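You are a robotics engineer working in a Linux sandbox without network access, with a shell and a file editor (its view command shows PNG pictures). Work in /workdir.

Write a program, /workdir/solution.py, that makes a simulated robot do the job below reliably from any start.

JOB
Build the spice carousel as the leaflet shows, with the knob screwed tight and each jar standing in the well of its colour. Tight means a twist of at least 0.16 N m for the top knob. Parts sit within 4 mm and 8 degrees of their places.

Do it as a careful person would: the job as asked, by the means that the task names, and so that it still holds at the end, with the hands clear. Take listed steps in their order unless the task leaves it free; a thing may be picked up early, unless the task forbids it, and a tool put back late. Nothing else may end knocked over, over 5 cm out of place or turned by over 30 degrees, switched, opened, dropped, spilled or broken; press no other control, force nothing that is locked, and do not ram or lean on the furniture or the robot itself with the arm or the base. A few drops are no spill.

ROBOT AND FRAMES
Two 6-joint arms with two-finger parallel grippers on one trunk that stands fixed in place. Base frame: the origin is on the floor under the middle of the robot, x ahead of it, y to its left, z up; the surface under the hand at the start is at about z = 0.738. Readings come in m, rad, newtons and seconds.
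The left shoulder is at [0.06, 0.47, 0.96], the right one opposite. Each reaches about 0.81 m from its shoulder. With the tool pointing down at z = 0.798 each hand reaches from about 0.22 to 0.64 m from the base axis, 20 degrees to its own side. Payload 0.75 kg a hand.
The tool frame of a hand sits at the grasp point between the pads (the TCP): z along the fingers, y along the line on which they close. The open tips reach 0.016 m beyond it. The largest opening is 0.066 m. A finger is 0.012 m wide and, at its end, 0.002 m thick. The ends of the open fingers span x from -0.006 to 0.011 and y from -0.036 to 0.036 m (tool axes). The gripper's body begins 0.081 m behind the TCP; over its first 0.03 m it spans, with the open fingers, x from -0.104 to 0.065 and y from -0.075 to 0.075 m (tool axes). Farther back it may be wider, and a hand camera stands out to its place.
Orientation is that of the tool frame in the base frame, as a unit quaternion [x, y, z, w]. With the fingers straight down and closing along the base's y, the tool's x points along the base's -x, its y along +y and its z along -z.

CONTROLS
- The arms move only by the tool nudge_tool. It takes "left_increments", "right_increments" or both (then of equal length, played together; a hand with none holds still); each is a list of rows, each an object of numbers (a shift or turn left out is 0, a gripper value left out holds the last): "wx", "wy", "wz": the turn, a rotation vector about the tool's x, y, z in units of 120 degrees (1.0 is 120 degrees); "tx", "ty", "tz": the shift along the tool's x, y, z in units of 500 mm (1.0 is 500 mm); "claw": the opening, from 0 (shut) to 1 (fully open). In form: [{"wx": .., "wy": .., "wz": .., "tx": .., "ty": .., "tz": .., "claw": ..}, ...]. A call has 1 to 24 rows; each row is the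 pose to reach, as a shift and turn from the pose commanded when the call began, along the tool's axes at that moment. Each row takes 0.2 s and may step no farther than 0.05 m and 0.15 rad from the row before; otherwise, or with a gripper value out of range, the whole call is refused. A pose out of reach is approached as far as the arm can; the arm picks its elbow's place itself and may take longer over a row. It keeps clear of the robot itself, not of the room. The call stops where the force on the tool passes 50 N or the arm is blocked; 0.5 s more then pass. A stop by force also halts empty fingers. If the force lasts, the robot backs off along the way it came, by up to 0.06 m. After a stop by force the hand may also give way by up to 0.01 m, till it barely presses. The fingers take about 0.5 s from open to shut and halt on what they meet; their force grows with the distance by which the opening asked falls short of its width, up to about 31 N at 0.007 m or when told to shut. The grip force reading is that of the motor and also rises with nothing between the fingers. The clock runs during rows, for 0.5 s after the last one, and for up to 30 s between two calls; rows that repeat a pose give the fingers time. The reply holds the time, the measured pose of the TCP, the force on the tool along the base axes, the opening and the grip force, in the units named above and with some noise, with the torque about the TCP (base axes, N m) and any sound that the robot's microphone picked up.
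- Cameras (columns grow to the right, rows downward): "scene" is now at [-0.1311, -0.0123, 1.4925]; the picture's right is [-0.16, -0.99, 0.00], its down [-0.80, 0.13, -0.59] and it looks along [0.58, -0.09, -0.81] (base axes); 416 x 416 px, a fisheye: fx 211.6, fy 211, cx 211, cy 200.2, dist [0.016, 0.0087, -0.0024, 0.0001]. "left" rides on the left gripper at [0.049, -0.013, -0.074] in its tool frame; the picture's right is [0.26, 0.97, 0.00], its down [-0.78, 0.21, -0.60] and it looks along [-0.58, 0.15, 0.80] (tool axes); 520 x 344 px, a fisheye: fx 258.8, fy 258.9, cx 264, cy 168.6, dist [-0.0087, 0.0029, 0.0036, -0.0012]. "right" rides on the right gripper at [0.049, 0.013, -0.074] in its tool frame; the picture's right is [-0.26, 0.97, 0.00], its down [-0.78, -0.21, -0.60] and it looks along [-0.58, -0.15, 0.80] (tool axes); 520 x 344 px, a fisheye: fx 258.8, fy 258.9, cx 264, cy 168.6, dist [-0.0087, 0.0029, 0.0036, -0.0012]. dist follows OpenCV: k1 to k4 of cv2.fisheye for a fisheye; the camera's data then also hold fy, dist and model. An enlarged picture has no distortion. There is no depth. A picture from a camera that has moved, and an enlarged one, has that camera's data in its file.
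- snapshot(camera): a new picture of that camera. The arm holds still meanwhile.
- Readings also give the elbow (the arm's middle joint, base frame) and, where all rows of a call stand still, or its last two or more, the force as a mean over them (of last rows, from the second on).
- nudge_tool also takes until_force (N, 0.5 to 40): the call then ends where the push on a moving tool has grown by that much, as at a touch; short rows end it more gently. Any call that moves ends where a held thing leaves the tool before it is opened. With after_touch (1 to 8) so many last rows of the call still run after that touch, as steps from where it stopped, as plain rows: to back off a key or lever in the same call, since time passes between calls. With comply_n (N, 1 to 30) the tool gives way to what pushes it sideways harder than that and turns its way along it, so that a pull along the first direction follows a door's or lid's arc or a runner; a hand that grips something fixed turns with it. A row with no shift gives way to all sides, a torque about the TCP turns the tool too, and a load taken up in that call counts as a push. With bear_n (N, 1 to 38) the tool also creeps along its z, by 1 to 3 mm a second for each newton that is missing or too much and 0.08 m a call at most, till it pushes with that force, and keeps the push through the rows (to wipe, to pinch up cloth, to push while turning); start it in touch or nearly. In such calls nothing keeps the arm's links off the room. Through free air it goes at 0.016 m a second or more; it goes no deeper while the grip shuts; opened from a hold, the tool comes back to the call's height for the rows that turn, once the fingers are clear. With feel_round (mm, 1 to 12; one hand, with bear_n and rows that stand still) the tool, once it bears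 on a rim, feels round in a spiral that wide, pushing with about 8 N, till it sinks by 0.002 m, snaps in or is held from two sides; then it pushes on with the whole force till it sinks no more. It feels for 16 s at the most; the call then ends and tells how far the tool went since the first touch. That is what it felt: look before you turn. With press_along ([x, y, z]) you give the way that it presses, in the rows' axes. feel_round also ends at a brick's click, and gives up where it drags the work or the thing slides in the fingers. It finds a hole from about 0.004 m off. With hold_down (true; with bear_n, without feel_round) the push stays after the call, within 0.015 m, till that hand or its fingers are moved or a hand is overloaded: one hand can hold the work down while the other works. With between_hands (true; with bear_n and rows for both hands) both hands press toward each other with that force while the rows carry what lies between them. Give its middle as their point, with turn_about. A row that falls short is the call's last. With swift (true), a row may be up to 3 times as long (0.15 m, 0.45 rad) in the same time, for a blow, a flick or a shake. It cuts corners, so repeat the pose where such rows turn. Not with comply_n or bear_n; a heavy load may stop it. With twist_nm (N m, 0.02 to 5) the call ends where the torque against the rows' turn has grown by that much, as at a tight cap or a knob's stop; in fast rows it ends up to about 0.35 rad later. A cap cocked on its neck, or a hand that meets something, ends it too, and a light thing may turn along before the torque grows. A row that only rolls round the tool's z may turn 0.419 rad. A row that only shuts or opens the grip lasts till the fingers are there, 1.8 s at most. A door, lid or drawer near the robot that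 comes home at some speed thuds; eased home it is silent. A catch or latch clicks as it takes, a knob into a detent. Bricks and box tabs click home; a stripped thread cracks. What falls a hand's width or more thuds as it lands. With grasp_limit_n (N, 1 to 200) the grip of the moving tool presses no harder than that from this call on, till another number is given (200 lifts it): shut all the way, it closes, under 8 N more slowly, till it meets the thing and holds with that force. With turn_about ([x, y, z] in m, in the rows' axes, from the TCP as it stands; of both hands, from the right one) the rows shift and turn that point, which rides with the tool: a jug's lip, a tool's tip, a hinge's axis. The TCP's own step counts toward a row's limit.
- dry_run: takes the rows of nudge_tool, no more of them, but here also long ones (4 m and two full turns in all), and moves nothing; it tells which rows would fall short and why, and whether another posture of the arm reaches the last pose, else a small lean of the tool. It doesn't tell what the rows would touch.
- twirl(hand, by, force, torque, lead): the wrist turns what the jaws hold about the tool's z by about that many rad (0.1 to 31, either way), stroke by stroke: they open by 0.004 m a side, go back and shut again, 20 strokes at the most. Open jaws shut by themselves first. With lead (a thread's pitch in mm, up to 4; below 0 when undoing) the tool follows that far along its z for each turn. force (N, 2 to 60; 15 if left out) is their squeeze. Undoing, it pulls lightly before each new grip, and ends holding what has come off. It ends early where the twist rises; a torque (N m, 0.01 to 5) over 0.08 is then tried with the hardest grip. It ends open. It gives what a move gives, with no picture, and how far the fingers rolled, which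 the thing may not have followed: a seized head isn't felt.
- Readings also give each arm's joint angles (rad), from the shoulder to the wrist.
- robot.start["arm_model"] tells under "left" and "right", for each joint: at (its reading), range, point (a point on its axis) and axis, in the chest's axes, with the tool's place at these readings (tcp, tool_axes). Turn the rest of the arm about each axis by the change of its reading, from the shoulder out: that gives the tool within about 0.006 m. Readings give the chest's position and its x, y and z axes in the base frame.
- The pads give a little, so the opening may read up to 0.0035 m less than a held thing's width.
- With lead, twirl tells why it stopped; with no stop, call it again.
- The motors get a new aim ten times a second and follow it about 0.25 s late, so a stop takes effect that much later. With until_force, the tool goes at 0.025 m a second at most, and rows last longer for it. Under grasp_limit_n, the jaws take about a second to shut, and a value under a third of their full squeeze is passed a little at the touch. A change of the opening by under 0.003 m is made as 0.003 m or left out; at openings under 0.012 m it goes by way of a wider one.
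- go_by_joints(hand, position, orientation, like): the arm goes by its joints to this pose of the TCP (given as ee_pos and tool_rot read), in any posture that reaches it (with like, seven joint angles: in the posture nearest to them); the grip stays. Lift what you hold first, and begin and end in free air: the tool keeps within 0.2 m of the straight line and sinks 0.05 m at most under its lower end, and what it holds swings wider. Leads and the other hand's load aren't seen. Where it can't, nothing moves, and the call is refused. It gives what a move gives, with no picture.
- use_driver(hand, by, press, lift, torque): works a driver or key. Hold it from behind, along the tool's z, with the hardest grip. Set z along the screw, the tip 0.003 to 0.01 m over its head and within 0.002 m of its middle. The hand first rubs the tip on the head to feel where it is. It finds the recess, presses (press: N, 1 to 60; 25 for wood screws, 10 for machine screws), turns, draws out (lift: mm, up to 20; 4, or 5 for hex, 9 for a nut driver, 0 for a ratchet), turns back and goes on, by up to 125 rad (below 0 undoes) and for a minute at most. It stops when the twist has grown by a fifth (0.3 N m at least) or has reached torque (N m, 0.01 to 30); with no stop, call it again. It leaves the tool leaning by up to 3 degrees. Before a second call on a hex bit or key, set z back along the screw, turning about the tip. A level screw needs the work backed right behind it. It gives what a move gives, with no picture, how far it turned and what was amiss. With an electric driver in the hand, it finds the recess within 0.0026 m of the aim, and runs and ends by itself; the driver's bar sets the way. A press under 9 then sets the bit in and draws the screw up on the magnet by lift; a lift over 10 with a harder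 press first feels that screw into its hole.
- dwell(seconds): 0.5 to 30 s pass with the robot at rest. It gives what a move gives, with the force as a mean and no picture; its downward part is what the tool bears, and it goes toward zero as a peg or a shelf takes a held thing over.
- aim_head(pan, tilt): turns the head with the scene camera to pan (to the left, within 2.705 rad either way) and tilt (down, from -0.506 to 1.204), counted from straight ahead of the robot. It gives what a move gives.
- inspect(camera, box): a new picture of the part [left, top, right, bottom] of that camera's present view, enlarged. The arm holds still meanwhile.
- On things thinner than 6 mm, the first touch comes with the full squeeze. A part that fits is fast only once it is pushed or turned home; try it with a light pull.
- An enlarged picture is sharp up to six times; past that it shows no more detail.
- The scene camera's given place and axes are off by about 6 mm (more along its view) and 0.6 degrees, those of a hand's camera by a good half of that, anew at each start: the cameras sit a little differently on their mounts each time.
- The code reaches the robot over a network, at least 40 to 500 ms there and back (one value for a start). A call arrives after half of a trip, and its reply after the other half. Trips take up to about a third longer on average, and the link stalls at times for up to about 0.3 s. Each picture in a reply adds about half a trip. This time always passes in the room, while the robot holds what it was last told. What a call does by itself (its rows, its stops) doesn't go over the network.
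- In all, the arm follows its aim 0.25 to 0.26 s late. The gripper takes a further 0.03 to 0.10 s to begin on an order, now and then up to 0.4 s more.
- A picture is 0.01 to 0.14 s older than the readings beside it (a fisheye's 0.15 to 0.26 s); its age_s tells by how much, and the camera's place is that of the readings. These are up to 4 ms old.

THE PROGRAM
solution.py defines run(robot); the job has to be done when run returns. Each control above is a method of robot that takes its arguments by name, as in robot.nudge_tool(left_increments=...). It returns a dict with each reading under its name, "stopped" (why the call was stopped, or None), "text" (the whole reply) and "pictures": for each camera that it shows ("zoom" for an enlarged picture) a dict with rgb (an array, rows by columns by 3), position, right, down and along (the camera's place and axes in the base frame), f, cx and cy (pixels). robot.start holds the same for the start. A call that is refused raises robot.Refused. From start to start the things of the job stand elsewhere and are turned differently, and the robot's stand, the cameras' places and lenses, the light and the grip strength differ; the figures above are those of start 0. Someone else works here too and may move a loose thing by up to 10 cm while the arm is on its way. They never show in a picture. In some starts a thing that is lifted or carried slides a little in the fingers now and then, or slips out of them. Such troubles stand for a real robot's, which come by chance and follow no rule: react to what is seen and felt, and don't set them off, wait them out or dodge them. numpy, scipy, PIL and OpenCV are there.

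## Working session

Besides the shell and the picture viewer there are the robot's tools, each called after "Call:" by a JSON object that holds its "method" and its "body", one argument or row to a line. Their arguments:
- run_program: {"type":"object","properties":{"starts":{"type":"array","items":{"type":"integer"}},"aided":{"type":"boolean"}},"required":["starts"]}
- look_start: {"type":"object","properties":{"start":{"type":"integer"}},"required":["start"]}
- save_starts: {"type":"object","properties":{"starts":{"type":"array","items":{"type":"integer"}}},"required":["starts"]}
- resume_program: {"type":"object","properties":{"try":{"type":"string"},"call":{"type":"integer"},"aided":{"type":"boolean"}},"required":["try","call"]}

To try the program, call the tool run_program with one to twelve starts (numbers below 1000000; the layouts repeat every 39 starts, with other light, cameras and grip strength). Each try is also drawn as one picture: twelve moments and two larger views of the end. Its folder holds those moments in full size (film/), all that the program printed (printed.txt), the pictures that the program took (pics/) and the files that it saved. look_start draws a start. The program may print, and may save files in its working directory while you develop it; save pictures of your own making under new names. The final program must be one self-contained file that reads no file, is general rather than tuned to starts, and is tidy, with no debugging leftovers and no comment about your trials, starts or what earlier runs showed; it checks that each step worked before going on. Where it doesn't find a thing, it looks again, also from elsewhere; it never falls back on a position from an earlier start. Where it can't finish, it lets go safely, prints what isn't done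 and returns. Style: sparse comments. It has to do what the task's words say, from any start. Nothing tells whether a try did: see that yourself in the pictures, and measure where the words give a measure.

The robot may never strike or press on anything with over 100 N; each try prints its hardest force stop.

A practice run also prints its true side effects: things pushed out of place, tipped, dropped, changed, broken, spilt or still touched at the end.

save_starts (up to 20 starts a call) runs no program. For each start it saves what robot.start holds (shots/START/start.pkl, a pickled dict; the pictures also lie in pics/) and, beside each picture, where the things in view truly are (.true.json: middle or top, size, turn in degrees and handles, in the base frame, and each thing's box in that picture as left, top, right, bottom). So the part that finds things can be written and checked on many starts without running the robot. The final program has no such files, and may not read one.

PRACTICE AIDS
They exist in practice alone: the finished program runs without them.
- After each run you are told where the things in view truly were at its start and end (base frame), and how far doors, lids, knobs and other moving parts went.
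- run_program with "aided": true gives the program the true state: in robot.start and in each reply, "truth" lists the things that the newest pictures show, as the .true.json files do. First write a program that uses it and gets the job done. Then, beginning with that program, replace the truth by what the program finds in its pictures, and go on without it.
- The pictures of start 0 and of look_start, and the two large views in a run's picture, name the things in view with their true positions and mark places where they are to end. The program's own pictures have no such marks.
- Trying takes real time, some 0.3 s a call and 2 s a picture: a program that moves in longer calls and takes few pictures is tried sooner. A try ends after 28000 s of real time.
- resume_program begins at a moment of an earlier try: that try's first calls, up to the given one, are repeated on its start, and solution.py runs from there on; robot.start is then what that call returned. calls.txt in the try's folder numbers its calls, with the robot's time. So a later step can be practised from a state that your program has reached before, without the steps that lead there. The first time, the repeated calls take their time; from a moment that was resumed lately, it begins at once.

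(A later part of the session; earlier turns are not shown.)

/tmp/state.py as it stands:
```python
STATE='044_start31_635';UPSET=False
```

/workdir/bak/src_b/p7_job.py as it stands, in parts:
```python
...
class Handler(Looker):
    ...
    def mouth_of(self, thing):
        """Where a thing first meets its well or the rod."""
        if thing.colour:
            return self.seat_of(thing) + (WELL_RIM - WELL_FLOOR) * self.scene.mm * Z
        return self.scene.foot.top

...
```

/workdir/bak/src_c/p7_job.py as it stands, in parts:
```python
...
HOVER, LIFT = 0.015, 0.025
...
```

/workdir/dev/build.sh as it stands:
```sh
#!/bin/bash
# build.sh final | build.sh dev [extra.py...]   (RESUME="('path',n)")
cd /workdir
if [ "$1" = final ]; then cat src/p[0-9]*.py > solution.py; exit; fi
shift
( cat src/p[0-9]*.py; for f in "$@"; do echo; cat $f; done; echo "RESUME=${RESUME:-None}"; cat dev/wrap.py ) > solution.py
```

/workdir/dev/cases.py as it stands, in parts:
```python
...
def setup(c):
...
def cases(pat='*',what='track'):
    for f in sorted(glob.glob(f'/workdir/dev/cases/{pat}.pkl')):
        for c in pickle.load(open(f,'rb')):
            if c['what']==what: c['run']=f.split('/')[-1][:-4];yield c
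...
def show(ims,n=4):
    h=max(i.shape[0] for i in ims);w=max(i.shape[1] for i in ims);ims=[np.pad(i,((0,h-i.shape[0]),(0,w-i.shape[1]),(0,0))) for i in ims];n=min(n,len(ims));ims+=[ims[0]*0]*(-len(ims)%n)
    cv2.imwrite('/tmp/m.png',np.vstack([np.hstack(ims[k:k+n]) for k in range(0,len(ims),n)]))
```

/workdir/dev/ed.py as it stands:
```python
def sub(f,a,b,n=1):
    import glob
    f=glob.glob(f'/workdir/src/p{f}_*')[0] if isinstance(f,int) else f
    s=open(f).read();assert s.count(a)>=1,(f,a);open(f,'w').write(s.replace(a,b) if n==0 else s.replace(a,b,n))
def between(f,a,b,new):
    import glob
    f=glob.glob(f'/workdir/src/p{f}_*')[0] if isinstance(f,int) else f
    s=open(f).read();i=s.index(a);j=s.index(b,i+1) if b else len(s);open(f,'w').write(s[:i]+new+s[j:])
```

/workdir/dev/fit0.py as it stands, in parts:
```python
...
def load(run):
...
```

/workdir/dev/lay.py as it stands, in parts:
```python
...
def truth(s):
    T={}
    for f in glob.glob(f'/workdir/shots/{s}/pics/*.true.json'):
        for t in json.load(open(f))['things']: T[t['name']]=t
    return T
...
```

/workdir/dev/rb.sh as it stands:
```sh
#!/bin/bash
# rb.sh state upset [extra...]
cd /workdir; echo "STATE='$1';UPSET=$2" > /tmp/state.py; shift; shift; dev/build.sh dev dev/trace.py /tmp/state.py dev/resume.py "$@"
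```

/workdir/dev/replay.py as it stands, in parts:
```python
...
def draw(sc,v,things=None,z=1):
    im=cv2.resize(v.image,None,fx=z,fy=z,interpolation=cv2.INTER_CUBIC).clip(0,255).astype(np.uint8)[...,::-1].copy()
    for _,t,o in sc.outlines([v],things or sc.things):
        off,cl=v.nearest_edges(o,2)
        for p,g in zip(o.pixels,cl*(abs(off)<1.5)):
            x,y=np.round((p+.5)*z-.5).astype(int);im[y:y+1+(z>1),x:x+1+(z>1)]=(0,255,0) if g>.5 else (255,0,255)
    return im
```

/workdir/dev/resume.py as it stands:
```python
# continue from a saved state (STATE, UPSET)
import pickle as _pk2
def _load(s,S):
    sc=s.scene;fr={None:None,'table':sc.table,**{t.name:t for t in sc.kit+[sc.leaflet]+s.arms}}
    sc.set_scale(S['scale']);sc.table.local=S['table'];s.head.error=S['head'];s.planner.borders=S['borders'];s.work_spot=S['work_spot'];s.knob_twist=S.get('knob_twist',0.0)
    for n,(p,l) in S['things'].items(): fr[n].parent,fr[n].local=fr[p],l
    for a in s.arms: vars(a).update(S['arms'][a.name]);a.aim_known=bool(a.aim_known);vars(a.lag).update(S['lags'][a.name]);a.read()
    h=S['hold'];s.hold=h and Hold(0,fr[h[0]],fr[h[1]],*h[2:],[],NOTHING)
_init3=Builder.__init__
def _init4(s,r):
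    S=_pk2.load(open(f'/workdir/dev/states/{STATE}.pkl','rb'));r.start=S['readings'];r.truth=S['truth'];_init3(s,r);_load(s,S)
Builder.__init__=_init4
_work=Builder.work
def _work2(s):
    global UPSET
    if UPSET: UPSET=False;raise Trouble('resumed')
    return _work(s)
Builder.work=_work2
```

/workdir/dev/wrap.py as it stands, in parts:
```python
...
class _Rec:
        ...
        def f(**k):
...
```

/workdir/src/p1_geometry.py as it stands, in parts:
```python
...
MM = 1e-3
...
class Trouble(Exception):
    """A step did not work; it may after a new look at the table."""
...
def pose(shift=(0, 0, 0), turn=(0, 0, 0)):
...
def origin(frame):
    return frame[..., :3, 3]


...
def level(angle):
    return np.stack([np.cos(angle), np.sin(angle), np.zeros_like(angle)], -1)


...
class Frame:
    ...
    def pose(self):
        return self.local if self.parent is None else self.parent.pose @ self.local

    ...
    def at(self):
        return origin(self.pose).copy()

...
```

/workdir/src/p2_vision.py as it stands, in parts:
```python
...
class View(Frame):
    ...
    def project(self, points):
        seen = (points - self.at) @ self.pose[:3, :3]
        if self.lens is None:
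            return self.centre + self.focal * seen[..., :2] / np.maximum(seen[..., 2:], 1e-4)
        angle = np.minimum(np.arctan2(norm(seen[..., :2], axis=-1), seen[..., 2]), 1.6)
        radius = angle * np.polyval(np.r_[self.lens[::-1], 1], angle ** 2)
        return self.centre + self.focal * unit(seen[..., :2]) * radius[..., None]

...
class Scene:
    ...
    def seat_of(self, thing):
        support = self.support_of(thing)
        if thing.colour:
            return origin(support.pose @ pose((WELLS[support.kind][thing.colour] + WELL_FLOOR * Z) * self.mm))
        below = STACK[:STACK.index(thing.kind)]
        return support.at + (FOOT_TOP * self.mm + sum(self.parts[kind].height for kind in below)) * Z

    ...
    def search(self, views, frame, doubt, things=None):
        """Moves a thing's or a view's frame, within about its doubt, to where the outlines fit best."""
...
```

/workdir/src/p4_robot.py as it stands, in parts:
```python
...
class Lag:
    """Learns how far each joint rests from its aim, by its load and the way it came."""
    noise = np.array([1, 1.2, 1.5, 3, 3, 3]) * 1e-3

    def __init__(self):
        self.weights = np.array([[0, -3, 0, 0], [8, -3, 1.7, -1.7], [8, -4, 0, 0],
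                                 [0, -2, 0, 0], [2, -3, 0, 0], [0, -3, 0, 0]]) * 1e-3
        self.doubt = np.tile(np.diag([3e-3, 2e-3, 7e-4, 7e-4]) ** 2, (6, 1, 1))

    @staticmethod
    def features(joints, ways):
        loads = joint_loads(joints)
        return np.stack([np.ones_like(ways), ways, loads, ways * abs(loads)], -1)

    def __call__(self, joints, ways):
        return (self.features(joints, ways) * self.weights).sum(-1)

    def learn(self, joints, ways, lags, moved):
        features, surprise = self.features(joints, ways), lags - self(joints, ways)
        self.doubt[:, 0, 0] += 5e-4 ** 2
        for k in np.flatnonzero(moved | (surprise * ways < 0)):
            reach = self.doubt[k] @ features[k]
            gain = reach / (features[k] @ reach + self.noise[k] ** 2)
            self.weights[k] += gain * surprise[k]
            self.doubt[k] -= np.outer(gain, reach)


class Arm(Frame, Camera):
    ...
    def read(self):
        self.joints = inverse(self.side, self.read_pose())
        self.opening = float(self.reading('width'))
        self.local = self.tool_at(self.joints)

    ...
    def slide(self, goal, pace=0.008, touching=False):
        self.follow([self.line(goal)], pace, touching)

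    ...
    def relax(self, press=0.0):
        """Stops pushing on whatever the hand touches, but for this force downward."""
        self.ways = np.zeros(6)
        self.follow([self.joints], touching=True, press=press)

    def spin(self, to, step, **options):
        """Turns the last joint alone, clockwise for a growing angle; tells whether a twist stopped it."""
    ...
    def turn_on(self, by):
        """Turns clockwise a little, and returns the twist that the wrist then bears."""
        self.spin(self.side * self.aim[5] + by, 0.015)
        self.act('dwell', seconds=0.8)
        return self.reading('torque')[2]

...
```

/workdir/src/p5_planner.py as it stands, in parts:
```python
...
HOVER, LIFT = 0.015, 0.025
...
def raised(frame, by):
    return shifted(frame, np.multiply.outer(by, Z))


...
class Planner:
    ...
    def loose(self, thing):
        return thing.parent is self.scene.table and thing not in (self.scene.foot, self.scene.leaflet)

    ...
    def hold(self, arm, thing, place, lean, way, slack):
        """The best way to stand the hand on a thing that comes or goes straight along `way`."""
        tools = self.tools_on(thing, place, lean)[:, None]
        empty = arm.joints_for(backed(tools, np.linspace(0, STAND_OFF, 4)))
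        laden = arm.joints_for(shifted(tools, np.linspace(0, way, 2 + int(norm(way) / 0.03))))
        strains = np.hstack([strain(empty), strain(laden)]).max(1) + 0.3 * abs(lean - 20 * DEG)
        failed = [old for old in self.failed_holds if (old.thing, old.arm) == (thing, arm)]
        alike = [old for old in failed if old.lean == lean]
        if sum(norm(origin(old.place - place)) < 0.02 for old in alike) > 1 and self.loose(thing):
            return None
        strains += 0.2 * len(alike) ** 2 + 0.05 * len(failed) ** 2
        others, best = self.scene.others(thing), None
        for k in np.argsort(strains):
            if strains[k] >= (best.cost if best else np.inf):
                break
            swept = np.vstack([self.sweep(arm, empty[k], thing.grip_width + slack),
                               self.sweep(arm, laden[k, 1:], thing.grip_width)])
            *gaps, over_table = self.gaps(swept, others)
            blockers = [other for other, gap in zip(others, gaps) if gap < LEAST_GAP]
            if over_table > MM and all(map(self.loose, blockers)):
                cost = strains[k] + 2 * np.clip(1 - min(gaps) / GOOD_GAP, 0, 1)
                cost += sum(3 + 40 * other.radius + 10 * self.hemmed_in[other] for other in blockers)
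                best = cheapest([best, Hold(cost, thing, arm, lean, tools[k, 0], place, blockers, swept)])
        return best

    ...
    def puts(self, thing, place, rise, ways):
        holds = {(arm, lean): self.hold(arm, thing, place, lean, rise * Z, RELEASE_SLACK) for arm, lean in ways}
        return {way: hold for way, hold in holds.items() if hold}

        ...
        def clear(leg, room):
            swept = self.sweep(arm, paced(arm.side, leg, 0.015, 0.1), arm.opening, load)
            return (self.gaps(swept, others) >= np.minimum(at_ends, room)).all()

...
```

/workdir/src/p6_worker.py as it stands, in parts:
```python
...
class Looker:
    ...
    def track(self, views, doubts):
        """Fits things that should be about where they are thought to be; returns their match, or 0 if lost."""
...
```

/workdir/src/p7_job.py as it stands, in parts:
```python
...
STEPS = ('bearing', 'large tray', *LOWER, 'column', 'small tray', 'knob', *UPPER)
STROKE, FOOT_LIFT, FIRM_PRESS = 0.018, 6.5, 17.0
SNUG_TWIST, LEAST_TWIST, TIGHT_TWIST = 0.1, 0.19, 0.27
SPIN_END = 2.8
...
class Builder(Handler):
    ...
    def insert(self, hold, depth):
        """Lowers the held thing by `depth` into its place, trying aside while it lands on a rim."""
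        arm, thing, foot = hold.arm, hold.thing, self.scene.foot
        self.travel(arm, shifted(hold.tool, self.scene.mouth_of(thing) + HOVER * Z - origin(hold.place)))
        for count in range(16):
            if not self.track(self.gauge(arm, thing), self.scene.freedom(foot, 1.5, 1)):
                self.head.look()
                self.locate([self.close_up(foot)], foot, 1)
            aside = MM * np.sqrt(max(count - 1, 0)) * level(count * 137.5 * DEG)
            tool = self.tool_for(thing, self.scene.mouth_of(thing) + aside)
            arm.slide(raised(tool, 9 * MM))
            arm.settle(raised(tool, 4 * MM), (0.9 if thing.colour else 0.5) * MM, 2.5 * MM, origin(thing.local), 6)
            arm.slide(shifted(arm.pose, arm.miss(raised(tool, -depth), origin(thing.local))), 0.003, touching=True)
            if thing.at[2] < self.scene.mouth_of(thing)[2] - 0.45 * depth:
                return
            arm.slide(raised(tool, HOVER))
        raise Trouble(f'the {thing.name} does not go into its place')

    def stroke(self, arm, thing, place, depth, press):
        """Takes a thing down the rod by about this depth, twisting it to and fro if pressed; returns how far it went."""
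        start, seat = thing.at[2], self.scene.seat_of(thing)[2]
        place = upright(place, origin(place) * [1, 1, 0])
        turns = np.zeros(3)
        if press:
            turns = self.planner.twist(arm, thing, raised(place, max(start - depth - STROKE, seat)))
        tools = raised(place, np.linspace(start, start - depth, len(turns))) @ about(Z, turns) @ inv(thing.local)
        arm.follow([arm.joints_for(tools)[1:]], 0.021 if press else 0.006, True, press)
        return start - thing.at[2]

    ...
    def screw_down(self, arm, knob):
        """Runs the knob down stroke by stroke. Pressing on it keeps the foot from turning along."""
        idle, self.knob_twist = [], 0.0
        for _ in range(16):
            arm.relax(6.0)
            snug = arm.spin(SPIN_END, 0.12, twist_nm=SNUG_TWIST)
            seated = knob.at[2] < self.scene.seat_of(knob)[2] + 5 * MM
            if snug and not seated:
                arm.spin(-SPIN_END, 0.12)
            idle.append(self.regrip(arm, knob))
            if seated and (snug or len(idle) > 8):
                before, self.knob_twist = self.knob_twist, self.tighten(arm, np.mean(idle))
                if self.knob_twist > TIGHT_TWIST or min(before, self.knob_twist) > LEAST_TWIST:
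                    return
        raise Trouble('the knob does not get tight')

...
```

```bash
cd /workdir; python3 - <<'EOF'
import pickle,numpy as np
log=pickle.load(open('runs/045_start31/log.pkl','rb'))[1]
for k in range(4,len(log)):
    n,a,r=log[k];T={t['name']:t for t in r.get('truth',[])}
    kn=T.get('top knob');f=T['carousel foot'];print(k+1,len(a.get('left_increments',[])),r.get('left_ee_pos'),r.get('left_wrist_force'),r['left_torque'][2],r['left_joint angles'][6],r.get('left_width'),kn and (kn['centre'],kn['yaw'],kn['tilt']),f['centre'][:2],f['yaw'])
EOF
```

```text
5 5 [0.3441, 0.0243, 0.9687] [-8.8, 13.8, -4.8] -0.01 -2.813 0.0316 ([0.338, 0.023, 0.959], -75.0, 3) [0.337, 0.022] 130.0
6 1 [0.3436, 0.0243, 0.9683] [4.8, -6.8, 5.9] 0.02 -2.813 0.0316 ([0.338, 0.023, 0.958], -75.0, 3) [0.337, 0.022] 130.0
7 24 [0.3356, 0.0185, 0.9658] [3.8, -8.3, 6.6] -0.48 1.775 0.0301 ([0.335, 0.022, 0.956], 139.0, 0) [0.335, 0.022] -48.0
8 5 [0.3371, 0.021, 0.9654] [5.7, -9.9, 9.1] -0.56 2.733 0.0301 ([0.33, 0.027, 0.956], -167.0, 0) [0.33, 0.027] 6.0
9 1 [0.3371, 0.0212, 0.9654] [6.3, -8.7, 10.4] -0.05 2.733 0.0301 ([0.33, 0.027, 0.956], -167.0, 0) [0.33, 0.027] 6.0
10 24 [0.3296, 0.0197, 0.9656] [-6.9, 12.8, -7.3] -0.04 1.927 0.0279 ([0.33, 0.027, 0.955], 156.0, 0) [0.33, 0.027] 6.0
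11 1 [0.3295, 0.0196, 0.9653] [11.1, -18.0, -1.3] 0.02 1.939 0.0279 ([0.33, 0.027, 0.955], 157.0, 0) [0.33, 0.027] 6.0
12 1 [0.3295, 0.0194, 0.9654] [-2.5, 6.2, -16.7] -0.07 1.943 0.0277 ([0.33, 0.027, 0.955], 157.0, 0) [0.33, 0.027] 6.0
13 1 [0.3296, 0.0193, 0.9654] [-1.1, 1.0, -15.0] -0.01 1.951 0.0277 ([0.33, 0.027, 0.955], 158.0, 0) [0.33, 0.027] 6.0
14 3 [0.3299, 0.0188, 0.9658] [-10.8, 19.9, -21.0] -0.05 1.958 0.0277 ([0.33, 0.026, 0.956], 158.0, 0) [0.33, 0.027] 6.0
15 6 [0.3328, 0.0176, 0.9669] [6.2, -15.4, -8.4] 0.05 1.974 0.0274 ([0.334, 0.026, 0.955], 160.0, 0) [0.334, 0.026] 6.0
16 1 [0.3331, 0.0176, 0.967] [3.1, -3.9, 2.8] -0.06 1.983 0.0272 ([0.334, 0.026, 0.955], 161.0, 0) [0.334, 0.026] 6.0
17 5 [0.3393, 0.0188, 0.969] [5.8, -6.0, 0.2] -0.1 2.803 0.0272 ([0.332, 0.028, 0.957], -152.0, 2) [0.333, 0.027] 6.0
18 1 [0.3409, 0.0177, 0.969] [1.1, 0.2, -3.1] -0.04 2.81 0.0272 ([0.334, 0.027, 0.957], -152.0, 3) [0.334, 0.027] 6.0
19 24 [0.3485, 0.0256, 0.9706] [0.6, 3.8, 1.8] 0.05 -0.031 0.027 ([0.35, 0.015, 0.958], 47.0, 3) [0.352, 0.021] -11.0
20 23 [0.3475, 0.0239, 0.969] [1.0, 4.8, -8.2] -0.02 -2.782 0.027 ([0.334, 0.029, 0.957], -110.0, 3) [0.337, 0.032] 2.0
21 1 [0.3505, 0.0243, 0.9683] [9.4, -14.0, -4.9] -0.05 -2.779 0.027 ([0.336, 0.03, 0.957], -110.0, 2) [0.339, 0.032] 2.0
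22 1 [0.3538, 0.024, 0.9679] [12.6, -18.7, -3.2] -0.08 -2.773 0.027 ([0.34, 0.029, 0.956], -109.0, 1) [0.341, 0.031] 0.0
23 1 [0.3544, 0.0239, 0.9679] [1.1, -2.7, -14.7] -0.02 -2.766 0.027 ([0.34, 0.029, 0.956], -109.0, 1) [0.342, 0.031] -1.0
24 3 [0.3644, 0.0281, 0.9748] [-6.0, 11.4, -4.1] -0.04 -2.758 0.0 ([0.343, 0.032, 0.955], -103.0, 0) [0.343, 0.032] -1.0
```

```bash
cd /workdir; grep -l "spin 0.12 False -2" runs/04[0-4]*/trace.txt runs/03[6-9]*/trace.txt; cat > /tmp/x.py <<'EOF'
def _st(arm):
    T=REC.truth;k,f=T['top knob'],T['carousel foot']
    return '%.0f%s t%d'%((k['foot_top_z'][0]-f['foot_top_z'][1])*1e3,((np.array(k['centre'])-f['centre'])[:2]*1e3).round().astype(int),k['tilt'])
def _exp(s):
    arm,knob,sc=s.hold.arm,s.hold.thing,s.scene
    mouth=sc.mouth_of
    for rep,(off,turn) in enumerate([(0,.05),(0,.8),(0,2.8),(1,2.8),(1,2.8),(1,2.8),(1,2.8),(1.5,2.8),(1.5,2.8),(1.5,2.8)]):
        seat=sc.seat_of(knob);put=s.planner.puts(knob,pose(seat),mouth(knob)[2]+HOVER-seat[2],[(arm,0)])[arm,0]
        sc.mouth_of=lambda t:mouth(t)+off*MM*level(rep*1.7)
        n=len(REC.log);s.insert(put,4*MM);out=[off,turn,len(REC.log)-n,'in',_st(arm)]
        j=arm.side*arm.aim[5];fy=REC.truth['carousel foot']['yaw']
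        arm.relax(6.0);out+=['press',_st(arm)]
        r=arm.spin(j+turn,0.12,twist_nm=SNUG_TWIST);out+=['spun',r,_st(arm)]
        z=arm.at[2];arm.relax(-7);rise=(arm.at[2]-z)*1e3;out+=['PULL %.1f'%rise,_st(arm)]
        if rise<3:
            arm.relax(-4);arm.spin(j-0.3,0.12);z=arm.at[2];arm.relax(-7);out+=['undone %.1f'%((arm.at[2]-z)*1e3),_st(arm)]
        print(*out,'foot turned',REC.truth['carousel foot']['yaw']-fy)
        arm.slide(raised(arm.pose,HOVER),touching=True)
    raise RuntimeError('done')
Builder.build=_exp
EOF
dev/rb.sh 044_start31_614 False /tmp/x.py
```

```text
(no output)
```

Call:
{"method": "resume_program", "body": {
  "try": "044_start31",
  "call": 614,
  "aided": true
}}

```text
start 31: the program ran to its end; ended at 1360 s after 185 calls; force stops 0; side effects: carousel knob is still touched; picture: runs/046_start31/film.png
truly, at the start (base frame, m): carousel foot middle [0.434, 0.031, 0.845], turned 128.0 degrees; thrust bearing middle [0.392, 0.162, 0.744], turned -9.0 degrees; wooden column middle [0.589, 0.223, 0.77], turned -107.0 degrees; paprika jar middle [0.53, 0.532, 0.773], turned -160.0 degrees; turmeric jar middle [0.383, -0.139, 0.773], turned -29.0 degrees; oregano jar middle [0.319, 0.417, 0.773], turned 15.0 degrees; cumin jar middle [0.32, -0.338, 0.773], turned -37.0 degrees; ginger jar middle [0.3, 0.077, 0.773], turned -121.0 degrees; large carousel tray middle [0.492, 0.379, 0.756], turned -87.0 degrees; cayenne jar middle [0.364, -0.22, 0.773], turned -74.0 degrees; sumac jar middle [0.576, -0.043, 0.773], turned -164.0 degrees; cloves jar middle [0.487, 0.232, 0.773], turned -66.0 degrees; nutmeg jar middle [0.299, 0.307, 0.773], turned -103.0 degrees; small carousel tray middle [0.53,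 -0.226, 0.777], turned -159.0 degrees; top knob middle [0.325, 0.241, 0.749], turned 100.0 degrees
truly, at the end (base frame, m): carousel foot middle [0.337, 0.023, 0.845], turned 158.0 degrees; wooden column middle [0.337, 0.023, 0.832], turned -121.0 degrees; turmeric jar middle [0.326, 0.076, 0.806], turned -59.0 degrees; oregano jar middle [0.284, 0.028, 0.806], turned 4.0 degrees; cumin jar middle [0.315, -0.027, 0.806], turned 93.0 degrees; ginger jar middle [0.377, -0.012, 0.806], turned -23.0 degrees; large carousel tray middle [0.337, 0.023, 0.785], turned 120.0 degrees; cayenne jar middle [0.364, -0.22, 0.773], turned -74.0 degrees; sumac jar middle [0.576, -0.043, 0.773], turned -164.0 degrees; cloves jar middle [0.487, 0.232, 0.773], turned -66.0 degrees; nutmeg jar middle [0.299, 0.307, 0.773], turned -103.0 degrees; small carousel tray middle [0.338, 0.023, 0.899], turned -101.0 degrees; top knob middle [0.337, 0.025, 0.976], turned -69.0 degrees
0 0.05 8 in -1[0 1] t4 press -5[0 1] t3 spun False -4[0 0] t0 PULL -0.2 -4[0 0] t0 undone 2.4 2[ 2 -2] t2 foot turned 1.0
0 0.8 20 in -2[0 1] t0 press -4[0 0] t0 spun False -4[0 0] t0 PULL -0.1 -4[0 0] t0 undone 1.0 -3[1 0] t1 foot turned 1.0
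0 2.8 20 in 0[-1  1] t0 press -1[-1  1] t0 spun False -5[0 0] t7 PULL 0.3 -5[0 0] t7 undone 4.2 4[ 4 -3] t2 foot turned 0.0
1 2.8 12 in 0[0 0] t1 press -4[0 0] t0 spun False -5[-1  0] t0 PULL -0.3 -5[0 0] t0 undone 1.9 -2[ 1 -1] t1 foot turned 7.0
1 2.8 8 in 1[2 1] t1 press -1[1 1] t0 spun False -7[-1  1] t7 PULL 5.0 0[0 1] t8 foot turned 0.0
1 2.8 9 in -1[-1  1] t1 press -1[-1  1] t1 spun False -5[-1  1] t7 PULL -0.1 -5[-1  1] t7 undone 3.0 1[ 2 -2] t3 foot turned 1.0
1 2.8 10 in -1[-1  0] t2 press -2[-1  0] t2 spun False -4[-1  2] t7 PULL 2.9 -1[0 1] t7 undone 4.6 8[ 5 -5] t4 foot turned 0.0
1.5 2.8 8 in -1[-1 -1] t1 press -4[0 0] t0 spun False -5[-1  0] t0 PULL -0.1 -5[0 0] t0 undone 2.0 -2[ 1 -1] t1 foot turned 8.0
1.5 2.8 11 in -1[1 1] t1 press -4[-1  0] t1 spun False -5[0 0] t0 PULL -0.2 -5[0 0] t0 undone 3.0 0[ 1 -1] t1 foot turned 10.0
1.5 2.8 9 in 0[-3  0] t1 press 0[-3  0] t1 spun False -3[-1  3] t8 PULL 3.4 0[0 2] t9 foot turned 0.0
[('_exp', 2097)] RuntimeError('done')
calls 185 cpu 12
```

```bash
cd /workdir; cat > /tmp/e.py <<'EOF'
exec(open('/workdir/dev/ed.py').read())
sub(7,'''            if thing.at[2] < self.scene.mouth_of(thing)[2] - 0.45 * depth:
                return
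''','''            sunk = self.scene.mouth_of(thing)[2] - thing.at[2]
            if self.thread_catches(arm) if thing.kind == 'knob' else sunk > 0.45 * depth:
                return
''')
sub(7,'''    def stroke(self, arm''','''    @staticmethod
    def thread_catches(arm):
        """Presses the held knob onto the thread and tries it with a light pull."""
        arm.relax(LIGHT_PRESS)
        arm.turn_on(0.06)
        height = arm.at[2]
        arm.slide(raised(arm.pose, 5 * MM), 0.003, touching=True)
        return arm.at[2] < height + 2 * MM

    def stroke(self, arm''')
sub(7,"STROKE, FOOT_LIFT, FIRM_PRESS = 0.018, 6.5, 17.0","STROKE, FOOT_LIFT, LIGHT_PRESS, FIRM_PRESS = 0.018, 6.5, 6.0, 17.0")
sub(7,"            arm.relax(6.0)\n","            arm.relax(LIGHT_PRESS)\n")
sub(7,'''                arm.spin(-SPIN_END, 0.12)
''','''                arm.relax(-4.0)
                arm.spin(-SPIN_END, 0.12)
                if not self.thread_catches(arm):
                    raise Trouble('the knob sat askew on its thread')
''')
sub(5,'''        if sum(norm(origin(old.place - place)) < 0.02 for old in alike) > 1 and self.loose(thing):
''','''        if sum(norm(origin(old.place - place)) < 0.02 for old in alike) > 1 and self.loose(thing) and way[2] == LIFT:
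''')
EOF
grep -c thread_catches src/p7_job.py; grep -n "def relax" -A5 src/p4_robot.py | head -8
```

```text
0
233:    def relax(self, press=0.0):
234-        """Stops pushing on whatever the hand touches, but for this force downward."""
235-        self.ways = np.zeros(6)
236-        self.follow([self.joints], touching=True, press=press)
237-
238-    def spin(self, to, step, **options):
```

```bash
cd /workdir; python3 - <<'EOF'
s=open('/tmp/e.py').read()
s=s.replace('''        if sum(norm(origin(old.place - place)) < 0.02 for old in alike) > 1 and self.loose(thing) and way[2] == LIFT:
''','''        on_table = self.loose(thing) and norm(origin(place) - self.scene.seat_of(thing)) > MM
        if on_table and sum(norm(origin(old.place - place)) < 0.02 for old in alike) > 1:
''')
exec(s)
EOF
cat > /tmp/x.py <<'EOF'
def _st(arm):
    T=REC.truth;k,f=T['top knob'],T['carousel foot']
    return '%.0f%s t%d'%((k['foot_top_z'][0]-f['foot_top_z'][1])*1e3,((np.array(k['centre'])-f['centre'])[:2]*1e3).round().astype(int),k['tilt'])
_tc=Builder.thread_catches;OUT=[]
def _tc2(arm):
    n=len(REC.log);r=_tc(arm);L=[e[2] for e in REC.log[n:]];T=[{t['name']:t for t in l['truth']} for l in L]
    OUT.append('%s rise %.1f F %.0f d %s %s;'%('Y' if r else 'n',(L[-1][arm.name+'_ee_pos'][2]-L[-2][arm.name+'_ee_pos'][2])*1e3,L[-1][arm.name+'_wrist_force'][2],round((T[-2]['top knob']['foot_top_z'][0]-T[-2]['carousel foot']['foot_top_z'][1])*1e3),_st(arm)));return r
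Builder.thread_catches=staticmethod(_tc2)
def _exp(s):
    arm,knob,sc=s.hold.arm,s.hold.thing,s.scene
    mouth=sc.mouth_of
    for rep,off in enumerate([0,0,1,1,1,1,1.5,1.5,1.5,2]):
        seat=sc.seat_of(knob);put=s.planner.puts(knob,pose(seat),mouth(knob)[2]+HOVER-seat[2],[(arm,0)])[arm,0]
        sc.mouth_of=lambda t:mouth(t)+off*MM*level(rep*1.7)
        OUT.clear();s.insert(put,4*MM);out=[off,*OUT]
        j=arm.side*arm.aim[5];fy=REC.truth['carousel foot']['yaw']
        arm.relax(6.0)
        r=arm.spin(2.8,0.12,twist_nm=SNUG_TWIST);out+=['spun',r,_st(arm)]
        arm.relax(-4);arm.spin(j-0.4,0.12);z=arm.at[2];arm.relax(-7)
        print(*out,'foot',REC.truth['carousel foot']['yaw']-fy)
        arm.slide(raised(arm.pose,HOVER),touching=True)
    raise RuntimeError('done')
Builder.build=_exp
EOF
cp /tmp/x.py dev/xknob.py; dev/rb.sh 044_start31_614 False dev/xknob.py
```

```text
(no output)
```

Call:
{"method": "resume_program", "body": {
  "try": "044_start31",
  "call": 614,
  "aided": true
}}

```text
start 31: the program ran to its end; ended at 1668 s after 446 calls; force stops 0; side effects: carousel knob is still touched; picture: runs/047_start31/film.png
truly, at the start (base frame, m): carousel foot middle [0.434, 0.031, 0.845], turned 128.0 degrees; thrust bearing middle [0.392, 0.162, 0.744], turned -9.0 degrees; wooden column middle [0.589, 0.223, 0.77], turned -107.0 degrees; paprika jar middle [0.53, 0.532, 0.773], turned -160.0 degrees; turmeric jar middle [0.383, -0.139, 0.773], turned -29.0 degrees; oregano jar middle [0.319, 0.417, 0.773], turned 15.0 degrees; cumin jar middle [0.32, -0.338, 0.773], turned -37.0 degrees; ginger jar middle [0.3, 0.077, 0.773], turned -121.0 degrees; large carousel tray middle [0.492, 0.379, 0.756], turned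 -87.0 degrees; cayenne jar middle [0.364, -0.22, 0.773], turned -74.0 degrees; sumac jar middle [0.576, -0.043, 0.773], turned -164.0 degrees; cloves jar middle [0.487, 0.232, 0.773], turned -66.0 degrees; nutmeg jar middle [0.299, 0.307, 0.773], turned -103.0 degrees; small carousel tray middle [0.53, -0.226, 0.777], turned -159.0 degrees; top knob middle [0.325, 0.241, 0.749], turned 100.0 degrees
truly, at the end (base frame, m): carousel foot middle [0.334, 0.017, 0.845], turned 140.0 degrees; wooden column middle [0.334, 0.017, 0.832], turned -139.0 degrees; paprika jar middle [0.387, 0.027, 0.806], turned 71.0 degrees; oregano jar middle [0.286, 0.038, 0.806], turned -14.0 degrees; cumin jar middle [0.298, -0.023, 0.806], turned 74.0 degrees; ginger jar middle [0.362, -0.029, 0.806], turned -41.0 degrees; large carousel tray middle [0.335, 0.017, 0.785], turned 102.0 degrees; cayenne jar middle [0.364, -0.22, 0.773], turned -74.0 degrees; cloves jar middle [0.487, 0.232, 0.773], turned -66.0 degrees; nutmeg jar middle [0.299, 0.307, 0.773], turned -103.0 degrees; small carousel tray middle [0.334, 0.017, 0.899], turned -119.0 degrees; top knob middle [0.332, 0.015, 0.979], turned 90.0 degrees
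0 Y rise 0.3 F -15 d -4 -5[0 0] t0; spun False -5[0 1] t0 foot 2.0
0 n rise 2.7 F -4 d 0 3[-2  3] t1; n rise 4.3 F -5 d -1 3[-1  0] t1; n rise 4.3 F -5 d 0 4[-2  2] t1; n rise 5.7 F -2 d -1 5[-1  3] t1; n rise 4.3 F -5 d 0 4[-3  2] t1; n rise 7.8 F -4 d -1 6[-1  1] t1; n rise 2.5 F -6 d 0 2[-4  4] t1; n rise 5.1 F -1 d -2 3[-1  0] t1; Y rise 0.3 F -16 d -4 -5[0 1] t0; spun False -5[-1  0] t0 foot 3.0
1 n rise 8.0 F -4 d 0 8[-3  0] t0; n rise 2.9 F -5 d 0 3[-2  3] t0; Y rise 0.2 F -15 d -4 -4[0 0] t0; spun False -5[0 1] t0 foot 2.0
1 Y rise 0.1 F -15 d -4 -5[0 0] t0; spun False -5[0 0] t0 foot 1.0
1 n rise 2.9 F -4 d -2 1[-1  2] t1; n rise 3.3 F -5 d 0 3[-2  5] t0; Y rise 0.2 F -10 d -4 -5[0 0] t0; spun False -6[-1  1] t1 foot 2.0
[('_exp', 2107), ('insert', 1792)] Trouble('the knob does not go into its place')
calls 446 cpu 24
```

```bash
cd /workdir; cat dev/ins.py | head -30; python3 - <<'EOF'
import re,numpy as np
L=list(open('/workdir/runs/047_start31/trace.txt'));K=[]
for l in L:
    if ' insert ' in l: print('insert')
    if 'track' in l and ' knob ' in l: K.append((re.search(r'm (\S+)',l)[1],np.array(re.search(r'\|T \[(.*?)\]',l)[1].split(),float),re.findall(r'tilt (\S+)',l)[-1],l.split()[-1]))
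    if 'track' in l and ' foot ' in l and K:
        f=np.array(re.search(r'\|T \[(.*?)\]',l)[1].split(),float)
        print(l.split()[0],'foot m',re.search(r'm (\S+)',l)[1],f,*['| %s %s t%s/%s'%(m,(e-f).round(1),t,tt) for m,e,t,tt in K[:2]]);K=[]
EOF
```

```text
import re,sys,glob,numpy as np
for f in sorted(sum((glob.glob(f'/workdir/runs/{p}/trace.txt') for p in sys.argv[1:]),[])):
    cur=None;out=[]
    for l in list(open(f)):
        if ' insert ' in l: cur=[l.split()[2][:3],0,None,None];out.append(cur);continue
        if cur is None: continue
        if '_down' in l or 'bring' in l or 'TROUBLE' in l: cur=None;continue
        if ' slide ' in l and ' h ' in l: cur[1]+=1
        m=re.search(r'track .*?; (\S+).*?\|T \[(.*?)\]',l)
        if m and cur[1]==0: cur[3 if m[1]=='foot' else 2]=np.array(m[2].split(),float)
    print(f.split('/')[-2].replace('_start','.'),*['%s %d:%.1f'%(c[0],c[1],np.hypot(*(c[2]-c[3])[:2]) if c[2] is not None and c[3] is not None else -1) for c in out if c[0] in('bea','lar','col','sma','kno') or c[1]>1])
insert
5 foot m 0.77 [ 1.  -5.4  1.2] | 0.78 [ 0.5 -1.3 -3.2] t3.5/0 | 0.70 [ 0.2 -1.  -2.8] t1.0/0
insert
24 foot m 0.74 [-0.  -5.8  1.2] | 0.76 [ 1.5 -0.9 -4. ] t3.7/3 | 0.77 [ 1.6 -1.  -4. ] t6.4/3
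34 foot m 0.79 [-0.1 -5.6  0.8] | 0.76 [ 1.9 -1.5 -4.2] t0.4/1 | 0.74 [ 1.6 -1.2 -3.6] t2.4/1
45 foot m 0.80 [-0.4 -5.7  0.8] | 0.77 [ 2.1 -2.  -4.1] t0.3/1 | 0.76 [ 2.  -1.8 -3.8] t1.5/1
58 foot m 0.79 [-0.2 -5.5  0.8] | 0.75 [ 1.6 -2.1 -3.4] t0.2/1 | 0.74 [ 1.4 -1.9 -3.1] t0.9/1
69 foot m 0.79 [-0.2 -5.3  1.1] | 0.76 [ 1.7 -1.6 -4.4] t0.2/1 | 0.76 [ 1.7 -1.5 -4.1] t2.3/1
80 foot m 0.78 [-0.2 -5.2  1. ] | 0.75 [ 1.7 -2.4 -4.1] t0.2/1 | 0.77 [ 1.7 -2.4 -4. ] t1.5/1
93 foot m 0.80 [-0.3 -5.5  1.1] | 0.77 [ 1.7 -2.5 -4.4] t0.4/1 | 0.77 [ 1.7 -2.4 -4.3] t1.3/1
104 foot m 0.79 [-0.2 -5.3  1. ] | 0.76 [ 2.1 -2.5 -4.6] t0.3/1 | 0.77 [ 2.  -2.4 -4.4] t2.1/1
120 foot m 0.78 [-0.2 -5.4  1.2] | 0.79 [ 1.8 -2.4 -4.3] t0.3/1 | 0.78 [ 1.7 -2.3 -4. ] t1.5/1
insert
144 foot m 0.74 [ 0.6 -5.4  1. ] | 0.80 [ 0.7 -2.1 -3.6] t3.5/4 | 0.77 [ 0.6 -1.9 -3.1] t6.0/4
157 foot m 0.78 [ 0.3 -5.2  1.1] | 0.75 [ 1.7 -2.4 -3.8] t0.2/0 | 0.70 [ 1.5 -1.9 -3.1] t3.2/0
169 foot m 0.78 [ 0.2 -4.8  0.9] | 0.84 [ 1.7 -2.5 -4.3] t0.4/0
insert
194 foot m 0.73 [ 0.5 -5.8  1.3] | 0.71 [ 0.9 -0.4 -2.8] t3.7/7 | 0.79 [ 1.4 -1.  -3.4] t8.3/7
insert
213 foot m 0.74 [ 0.3 -5.3  1.3] | 0.73 [ 0.7 -1.9 -3.6] t3.7/3 | 0.74 [ 0.9 -2.2 -3.8] t5.1/3
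223 foot m 0.76 [-0.1 -4.9  1.4] | 0.77 [ 1.3 -2.8 -5. ] t0.1/1 | 0.76 [ 1.3 -2.7 -4.8] t2.3/1
233 foot m 0.75 [ 0.1 -5.2  1.1] | 0.75 [ 1.9 -2.7 -4.9] t0.2/1 | 0.76 [ 1.8 -2.5 -4.7] t1.3/1
insert
253 foot m 0.76 [ 0.1 -4.9  1.4] | 0.75 [ 1.4 -2.2 -4.5] t3.9/4 | 0.73 [ 1.4 -2.2 -4.4] t6.7/4
265 foot m 0.75 [-0.4 -4.9  0.8] | 0.76 [ 2.1 -2.1 -3.9] t0.1/1 | 0.75 [ 2.1 -1.9 -3.6] t2.9/1
275 foot m 0.75 [-0.3 -4.7  1.3] | 0.80 [ 2.  -2.5 -4.5] t0.1/0 | 0.76 [ 1.8 -2.2 -4. ] t2.6/0
285 foot m 0.77 [-0.4 -4.6  0.9] | 0.75 [ 1.9 -2.5 -4.2] t0.1/0 | 0.73 [ 1.8 -2.2 -3.8] t2.7/0
301 foot m 0.77 [-0.4 -4.9  0.8] | 0.77 [ 2.1 -2.3 -4.4] t0.2/0 | 0.73 [ 2.1 -2.  -3.9] t2.7/0
316 foot m 0.79 [-0.5 -4.9  0.6] | 0.81 [ 2.1 -3.1 -4. ] t0.1/0 | 0.78 [ 2.  -2.8 -3.5] t2.8/0
327 foot m 0.76 [ 0.5 -5.1  0.7] | 0.75 [ 0.8 -2.6 -3.7] t0.2/0 | 0.75 [ 0.6 -2.3 -3.3] t2.6/0
337 foot m 0.79 [ 0.3 -4.7  1.4] | 0.81 [ 1.5 -2.7 -4. ] t0.2/0 | 0.79 [ 1.5 -2.7 -3.9] t2.4/0
353 foot m 0.78 [ 0.6 -4.7  0.9] | 0.71 [ 1.  -2.3 -3.6] t0.3/0 | 0.74 [ 1.  -2.2 -3.4] t2.7/0
363 foot m 0.76 [ 0.6 -4.8  1.1] | 0.77 [ 0.8 -3.1 -4.3] t0.2/0 | 0.74 [ 0.7 -2.7 -3.8] t2.6/0
376 foot m 0.79 [ 0.5 -4.8  1.1] | 0.74 [ 1.1 -2.7 -4.7] t0.2/0 | 0.77 [ 1.  -2.4 -4.3] t2.6/0
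387 foot m 0.78 [ 0.5 -5.6  0.6] | 0.77 [ 1.3 -2.  -3.9] t0.4/1 | 0.77 [ 1.3 -2.  -3.9] t1.3/1
397 foot m 0.77 [ 0.4 -5.7  0.8] | 0.73 [ 0.8 -2.2 -3.9] t0.3/1 | 0.76 [ 0.8 -2.1 -3.7] t1.6/1
407 foot m 0.77 [ 0.5 -5.7  0.9] | 0.72 [ 1.  -1.7 -4.2] t0.1/1 | 0.75 [ 0.9 -1.6 -4. ] t2.0/1
423 foot m 0.77 [ 0.6 -5.7  0.8] | 0.73 [ 1.8 -1.4 -3.7] t0.1/1 | 0.74 [ 1.7 -1.2 -3.4] t1.3/1
433 foot m 0.80 [ 0.3 -5.6  0.8] | 0.78 [ 1.2 -2.1 -4.1] t0.2/1 | 0.77 [ 1.1 -1.9 -3.9] t1.0/1
```

```bash
cd /workdir; cat > dev/ins2.py <<'EOF'
import re,sys,glob,pickle,numpy as np
np.set_printoptions(precision=1,suppress=True,linewidth=200)
S={}
for f in sorted(sum((glob.glob(f'/workdir/runs/{p}/trace.txt') for p in sys.argv[1:]),[])):
    cur=None;out=[];log=pickle.load(open(f.replace('trace.txt','log.pkl'),'rb'))[1]
    for l in list(open(f)):
        if ' insert ' in l: cur=dict(k=l.split()[2][:3],n=0,e=None,f=None,arm='left' if ' left ' in l else 'right');out.append(cur);continue
        if cur is None: continue
        if '_down' in l or 'bring' in l or 'TROUBLE' in l: cur=None;continue
        if ' settle ' in l: cur['n']+=1
        m=re.search(r'track .*?; (\S+).*?\|T \[(.*?)\]',l)
        if m and cur['n']==0:
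            e=np.array(m[2].split(),float)
            if m[1]=='foot': cur['f']=e
            elif cur['e'] is None: cur['e']=e;cur['call']=int(l.split()[0])
    for c in out:
        if c['k'] in('bea','lar','col','sma','kno') and c['e'] is not None and c['f'] is not None:
            r=log[c['call']-1][2];p=r['pictures'][c['arm']];ee=np.array(log[c['call']-2][2][c['arm']+'_ee_pos'])
            ray=ee-[0,0,.02]-p['position'];ray/=np.linalg.norm(ray);e=c['e']-c['f'];h=ray[:2]/np.linalg.norm(ray[:2])
            S.setdefault(c['k'],[]).append([c['n'],e[:2]@h,e[1]*h[0]-e[0]*h[1],e[2],c['e'][2],c['f'][2],(e-ray*e[2]/ray[2])[:2]@h,c['arm']=='left'])
for k,v in S.items():
    v=np.array(v);print(k,len(v),'tries along across z | ez fz | corrected',v.mean(0)[:7],v.std(0)[:7],'max tries',v[:,0].max())
print(np.array(S['kno']).T)
EOF
python3 dev/ins2.py '040*' '043*' '044*'
```

```text
Traceback (most recent call last):
  File "/workdir/dev/ins2.py", line 18, in <module>
    r=log[c['call']-1][2];p=r['pictures'][c['arm']];ee=np.array(log[c['call']-2][2][c['arm']+'_ee_pos'])
                            ~~~~~~~~~~~~~^^^^^^^^^^
KeyError: 'right'
```

```bash
cd /workdir; sed -i "s/and c\['f'\] is not None:/and c['f'] is not None and c['arm'] in log[c['call']-1][2]['pictures']:/" dev/ins2.py; python3 dev/ins2.py '040*' '043*' '044*'
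```

```text
lar 15 tries along across z | ez fz | corrected [1.  0.  0.7 0.3 0.6 0.3 0.9] [0.  0.8 1.1 1.1 1.4 1.6 3.5] max tries 1.0
bea 10 tries along across z | ez fz | corrected [ 1.  -0.2  0.1  0.8  1.1  0.3  2. ] [0.  1.8 0.2 0.8 0.9 0.9 1.5] max tries 1.0
col 15 tries along across z | ez fz | corrected [ 1.1 -0.6 -0.1  2.5  1.5 -1.   3. ] [0.2 0.7 0.9 1.3 1.4 1.5 2.8] max tries 2.0
sma 15 tries along across z | ez fz | corrected [ 1.7 -0.5 -0.   1.5  0.5 -1.   0.9] [1.4 1.5 1.3 1.4 1.4 2.4 1.1] max tries 5.0
kno 14 tries along across z | ez fz | corrected [ 1.6  0.8  0.1 -1.3 -1.1  0.2  0. ] [1.  0.9 0.6 1.4 1.3 2.  0.9] max tries 5.0
[[ 1.   2.   1.   2.   1.   1.   1.   2.   1.   2.   1.   5.   1.   1. ]
 [ 0.3 -0.   1.5  2.1 -1.3  0.4  2.4  0.7  0.3  1.2  0.7  0.4  0.3  1.8]
 [ 0.3  0.2 -0.7  0.9  0.2  0.1  0.4  1.3 -0.1  1.   0.  -0.9 -0.3 -0.8]
 [-1.5 -0.9 -2.9 -3.1 -1.1  0.  -2.  -2.2  0.5 -0.3 -3.8 -0.9  1.2 -1.8]
 [-0.1 -0.9 -3.5  0.4  0.9 -2.9 -3.   0.3 -2.1 -1.4 -0.6 -1.1 -0.2 -1.4]
 [ 1.4  0.  -0.6  3.5  2.  -2.9 -1.   2.5 -2.6 -1.1  3.2 -0.2 -1.4  0.4]
 [-0.6 -0.6 -0.1  0.4 -1.9  0.4  1.3 -0.5  0.6  1.  -1.3 -0.1  1.   0.8]
 [ 0.   1.   1.   0.   0.   0.   0.   1.   0.   0.   0.   1.   0.   0. ]]
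```

```bash
cd /workdir; cat > /tmp/k.py <<'EOF'
exec(open('/workdir/dev/cases.py').read())
K=[];seen=set()
for c in cases('*'):
    if 'knob' in c['doubts'] and c['views'][0][0]!='scene' and 'knob' in c['truth']: K.append(c)
pickle.dump(K,open('/workdir/dev/knobcases.pkl','wb'));ims=[]
for c in K:
    key=(c['run'],c['by'][0],c['by'][1]=='insert')
    if key in seen or not c['run'].startswith('043'): continue
    seen.add(key);L,F,V,D=setup(c);t=F['knob'];m=L.track(V,D);z=3
    im=draw(L.scene,V[0],[t],z);x,y=(V[0].project(t.middle)*z).astype(int);im=im[max(y-170,0):y+170,x-170:x+170]
    ims.append((255*(im/255)**0.6).astype(np.uint8))
show(ims[:12],4);print(len(K))
EOF
python3 /tmp/k.py
```

```text
168
```

View /tmp/m.png

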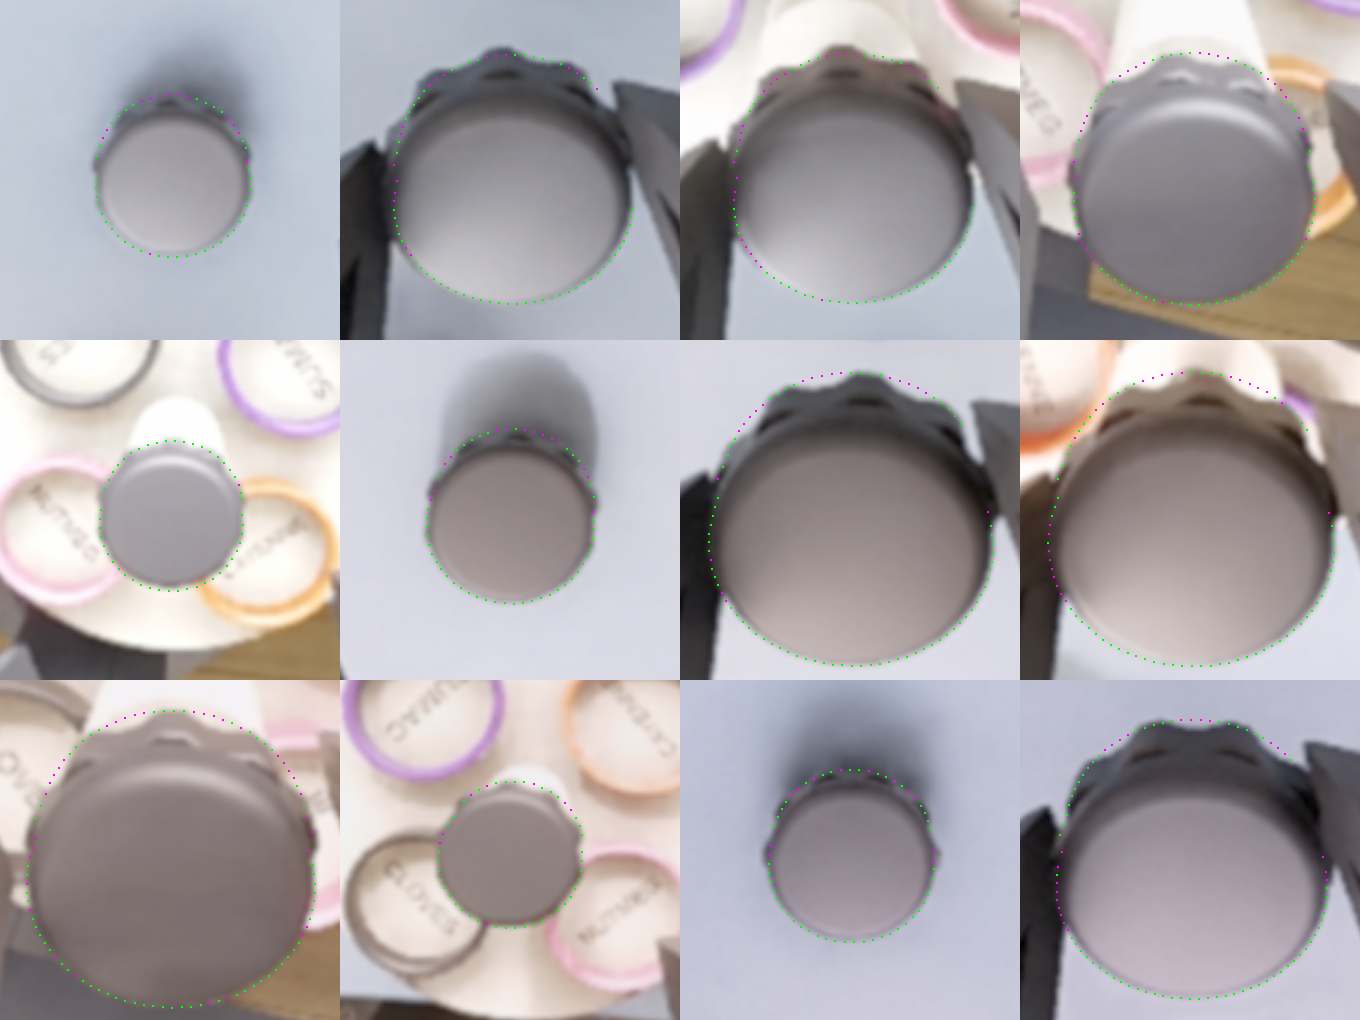

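```bash
cd /workdir; python3 - <<'EOF'
s=open('dev/ins2.py').read()
s=s.replace("r'track .*?; (\\S+)","r'track [lr] .*?; (\\S+)")
s=s.replace("        if ' insert ' in l: cur=","""        if ' shut ' in l: dz=0
        m=re.search(r'track [lr] ok m \\S+ sh \\S+ ; (?!foot)[a-z ]+ \\[(.*?)\\]',l)
        if m and 'dz' in dir(): dz+=float(m[1].split()[2])
        if ' insert ' in l: cur=""").replace("cur['e']=e;","cur['e']=e;cur['dz']=dz;").replace("c['arm']=='left'])","c['dz'],(e-ray*c['dz']/ray[2])[:2]@h])").replace("[:7]","").replace("| corrected","| corrected dz fixedz")
open('dev/ins2.py','w').write(s)
EOF
python3 dev/ins2.py '036*' '037*' '038_start[0-79]*' '039*' '040*' '043*' '044*' | cut -c1-260 | head -7
```

```text
bea 45 tries along across z | ez fz | corrected dz fixedz [ 1.3 -0.4  0.1  0.6  0.6 -0.   1.2  0.2  0.1] [1.2 2.2 0.5 0.7 1.4 1.7 2.3 0.9 3.4] max tries 7.0
lar 40 tries along across z | ez fz | corrected dz fixedz [ 1.  -0.2  0.3  0.4  0.7  0.3  0.7  0.2  0.4] [0.  0.7 0.9 1.  1.3 1.5 2.9 0.4 1.2] max tries 1.0
col 40 tries along across z | ez fz | corrected dz fixedz [ 1.1 -0.3  0.2  1.8  1.  -0.7  2.3  0.2  0. ] [0.3 0.9 0.9 1.5 1.4 1.9 2.7 0.6 1.3] max tries 2.0
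sma 39 tries along across z | ez fz | corrected dz fixedz [ 1.4 -0.4  0.1  1.1  0.5 -0.5  0.7  0.1 -0.3] [1.1 1.  0.9 1.4 1.4 2.2 1.3 0.7 1.3] max tries 5.0
kno 38 tries along across z | ez fz | corrected dz fixedz [ 1.7  0.9  0.1 -1.3 -1.3  0.   0.2 -1.3  0.2] [1.9 0.8 0.7 1.5 1.6 2.2 1.  1.1 0.5] max tries 12.0
[[ 1.   1.   1.   1.   3.   2.   2.   1.   1.   1.   1.   4.   1.  12.   1.   1.   2.   1.   1.   2.   1.   1.   1.   1.   1.   2.   1.   2.   1.   2.   2.   1.   1.   5.   1.   1.   1.   1. ]
 [ 1.8  1.1  0.9  1.   0.9 -0.1  0.2  0.8  1.4  1.5  1.   0.5  1.1  2.2  1.4  0.3 -0.   0.4  1.5  2.1  1.8 -1.3  1.8  0.4  2.4 -0.5  1.2  0.7  0.3  1.2  1.5  0.7  0.3  0.4  0.3 -0.3 -0.1  1.8]
```

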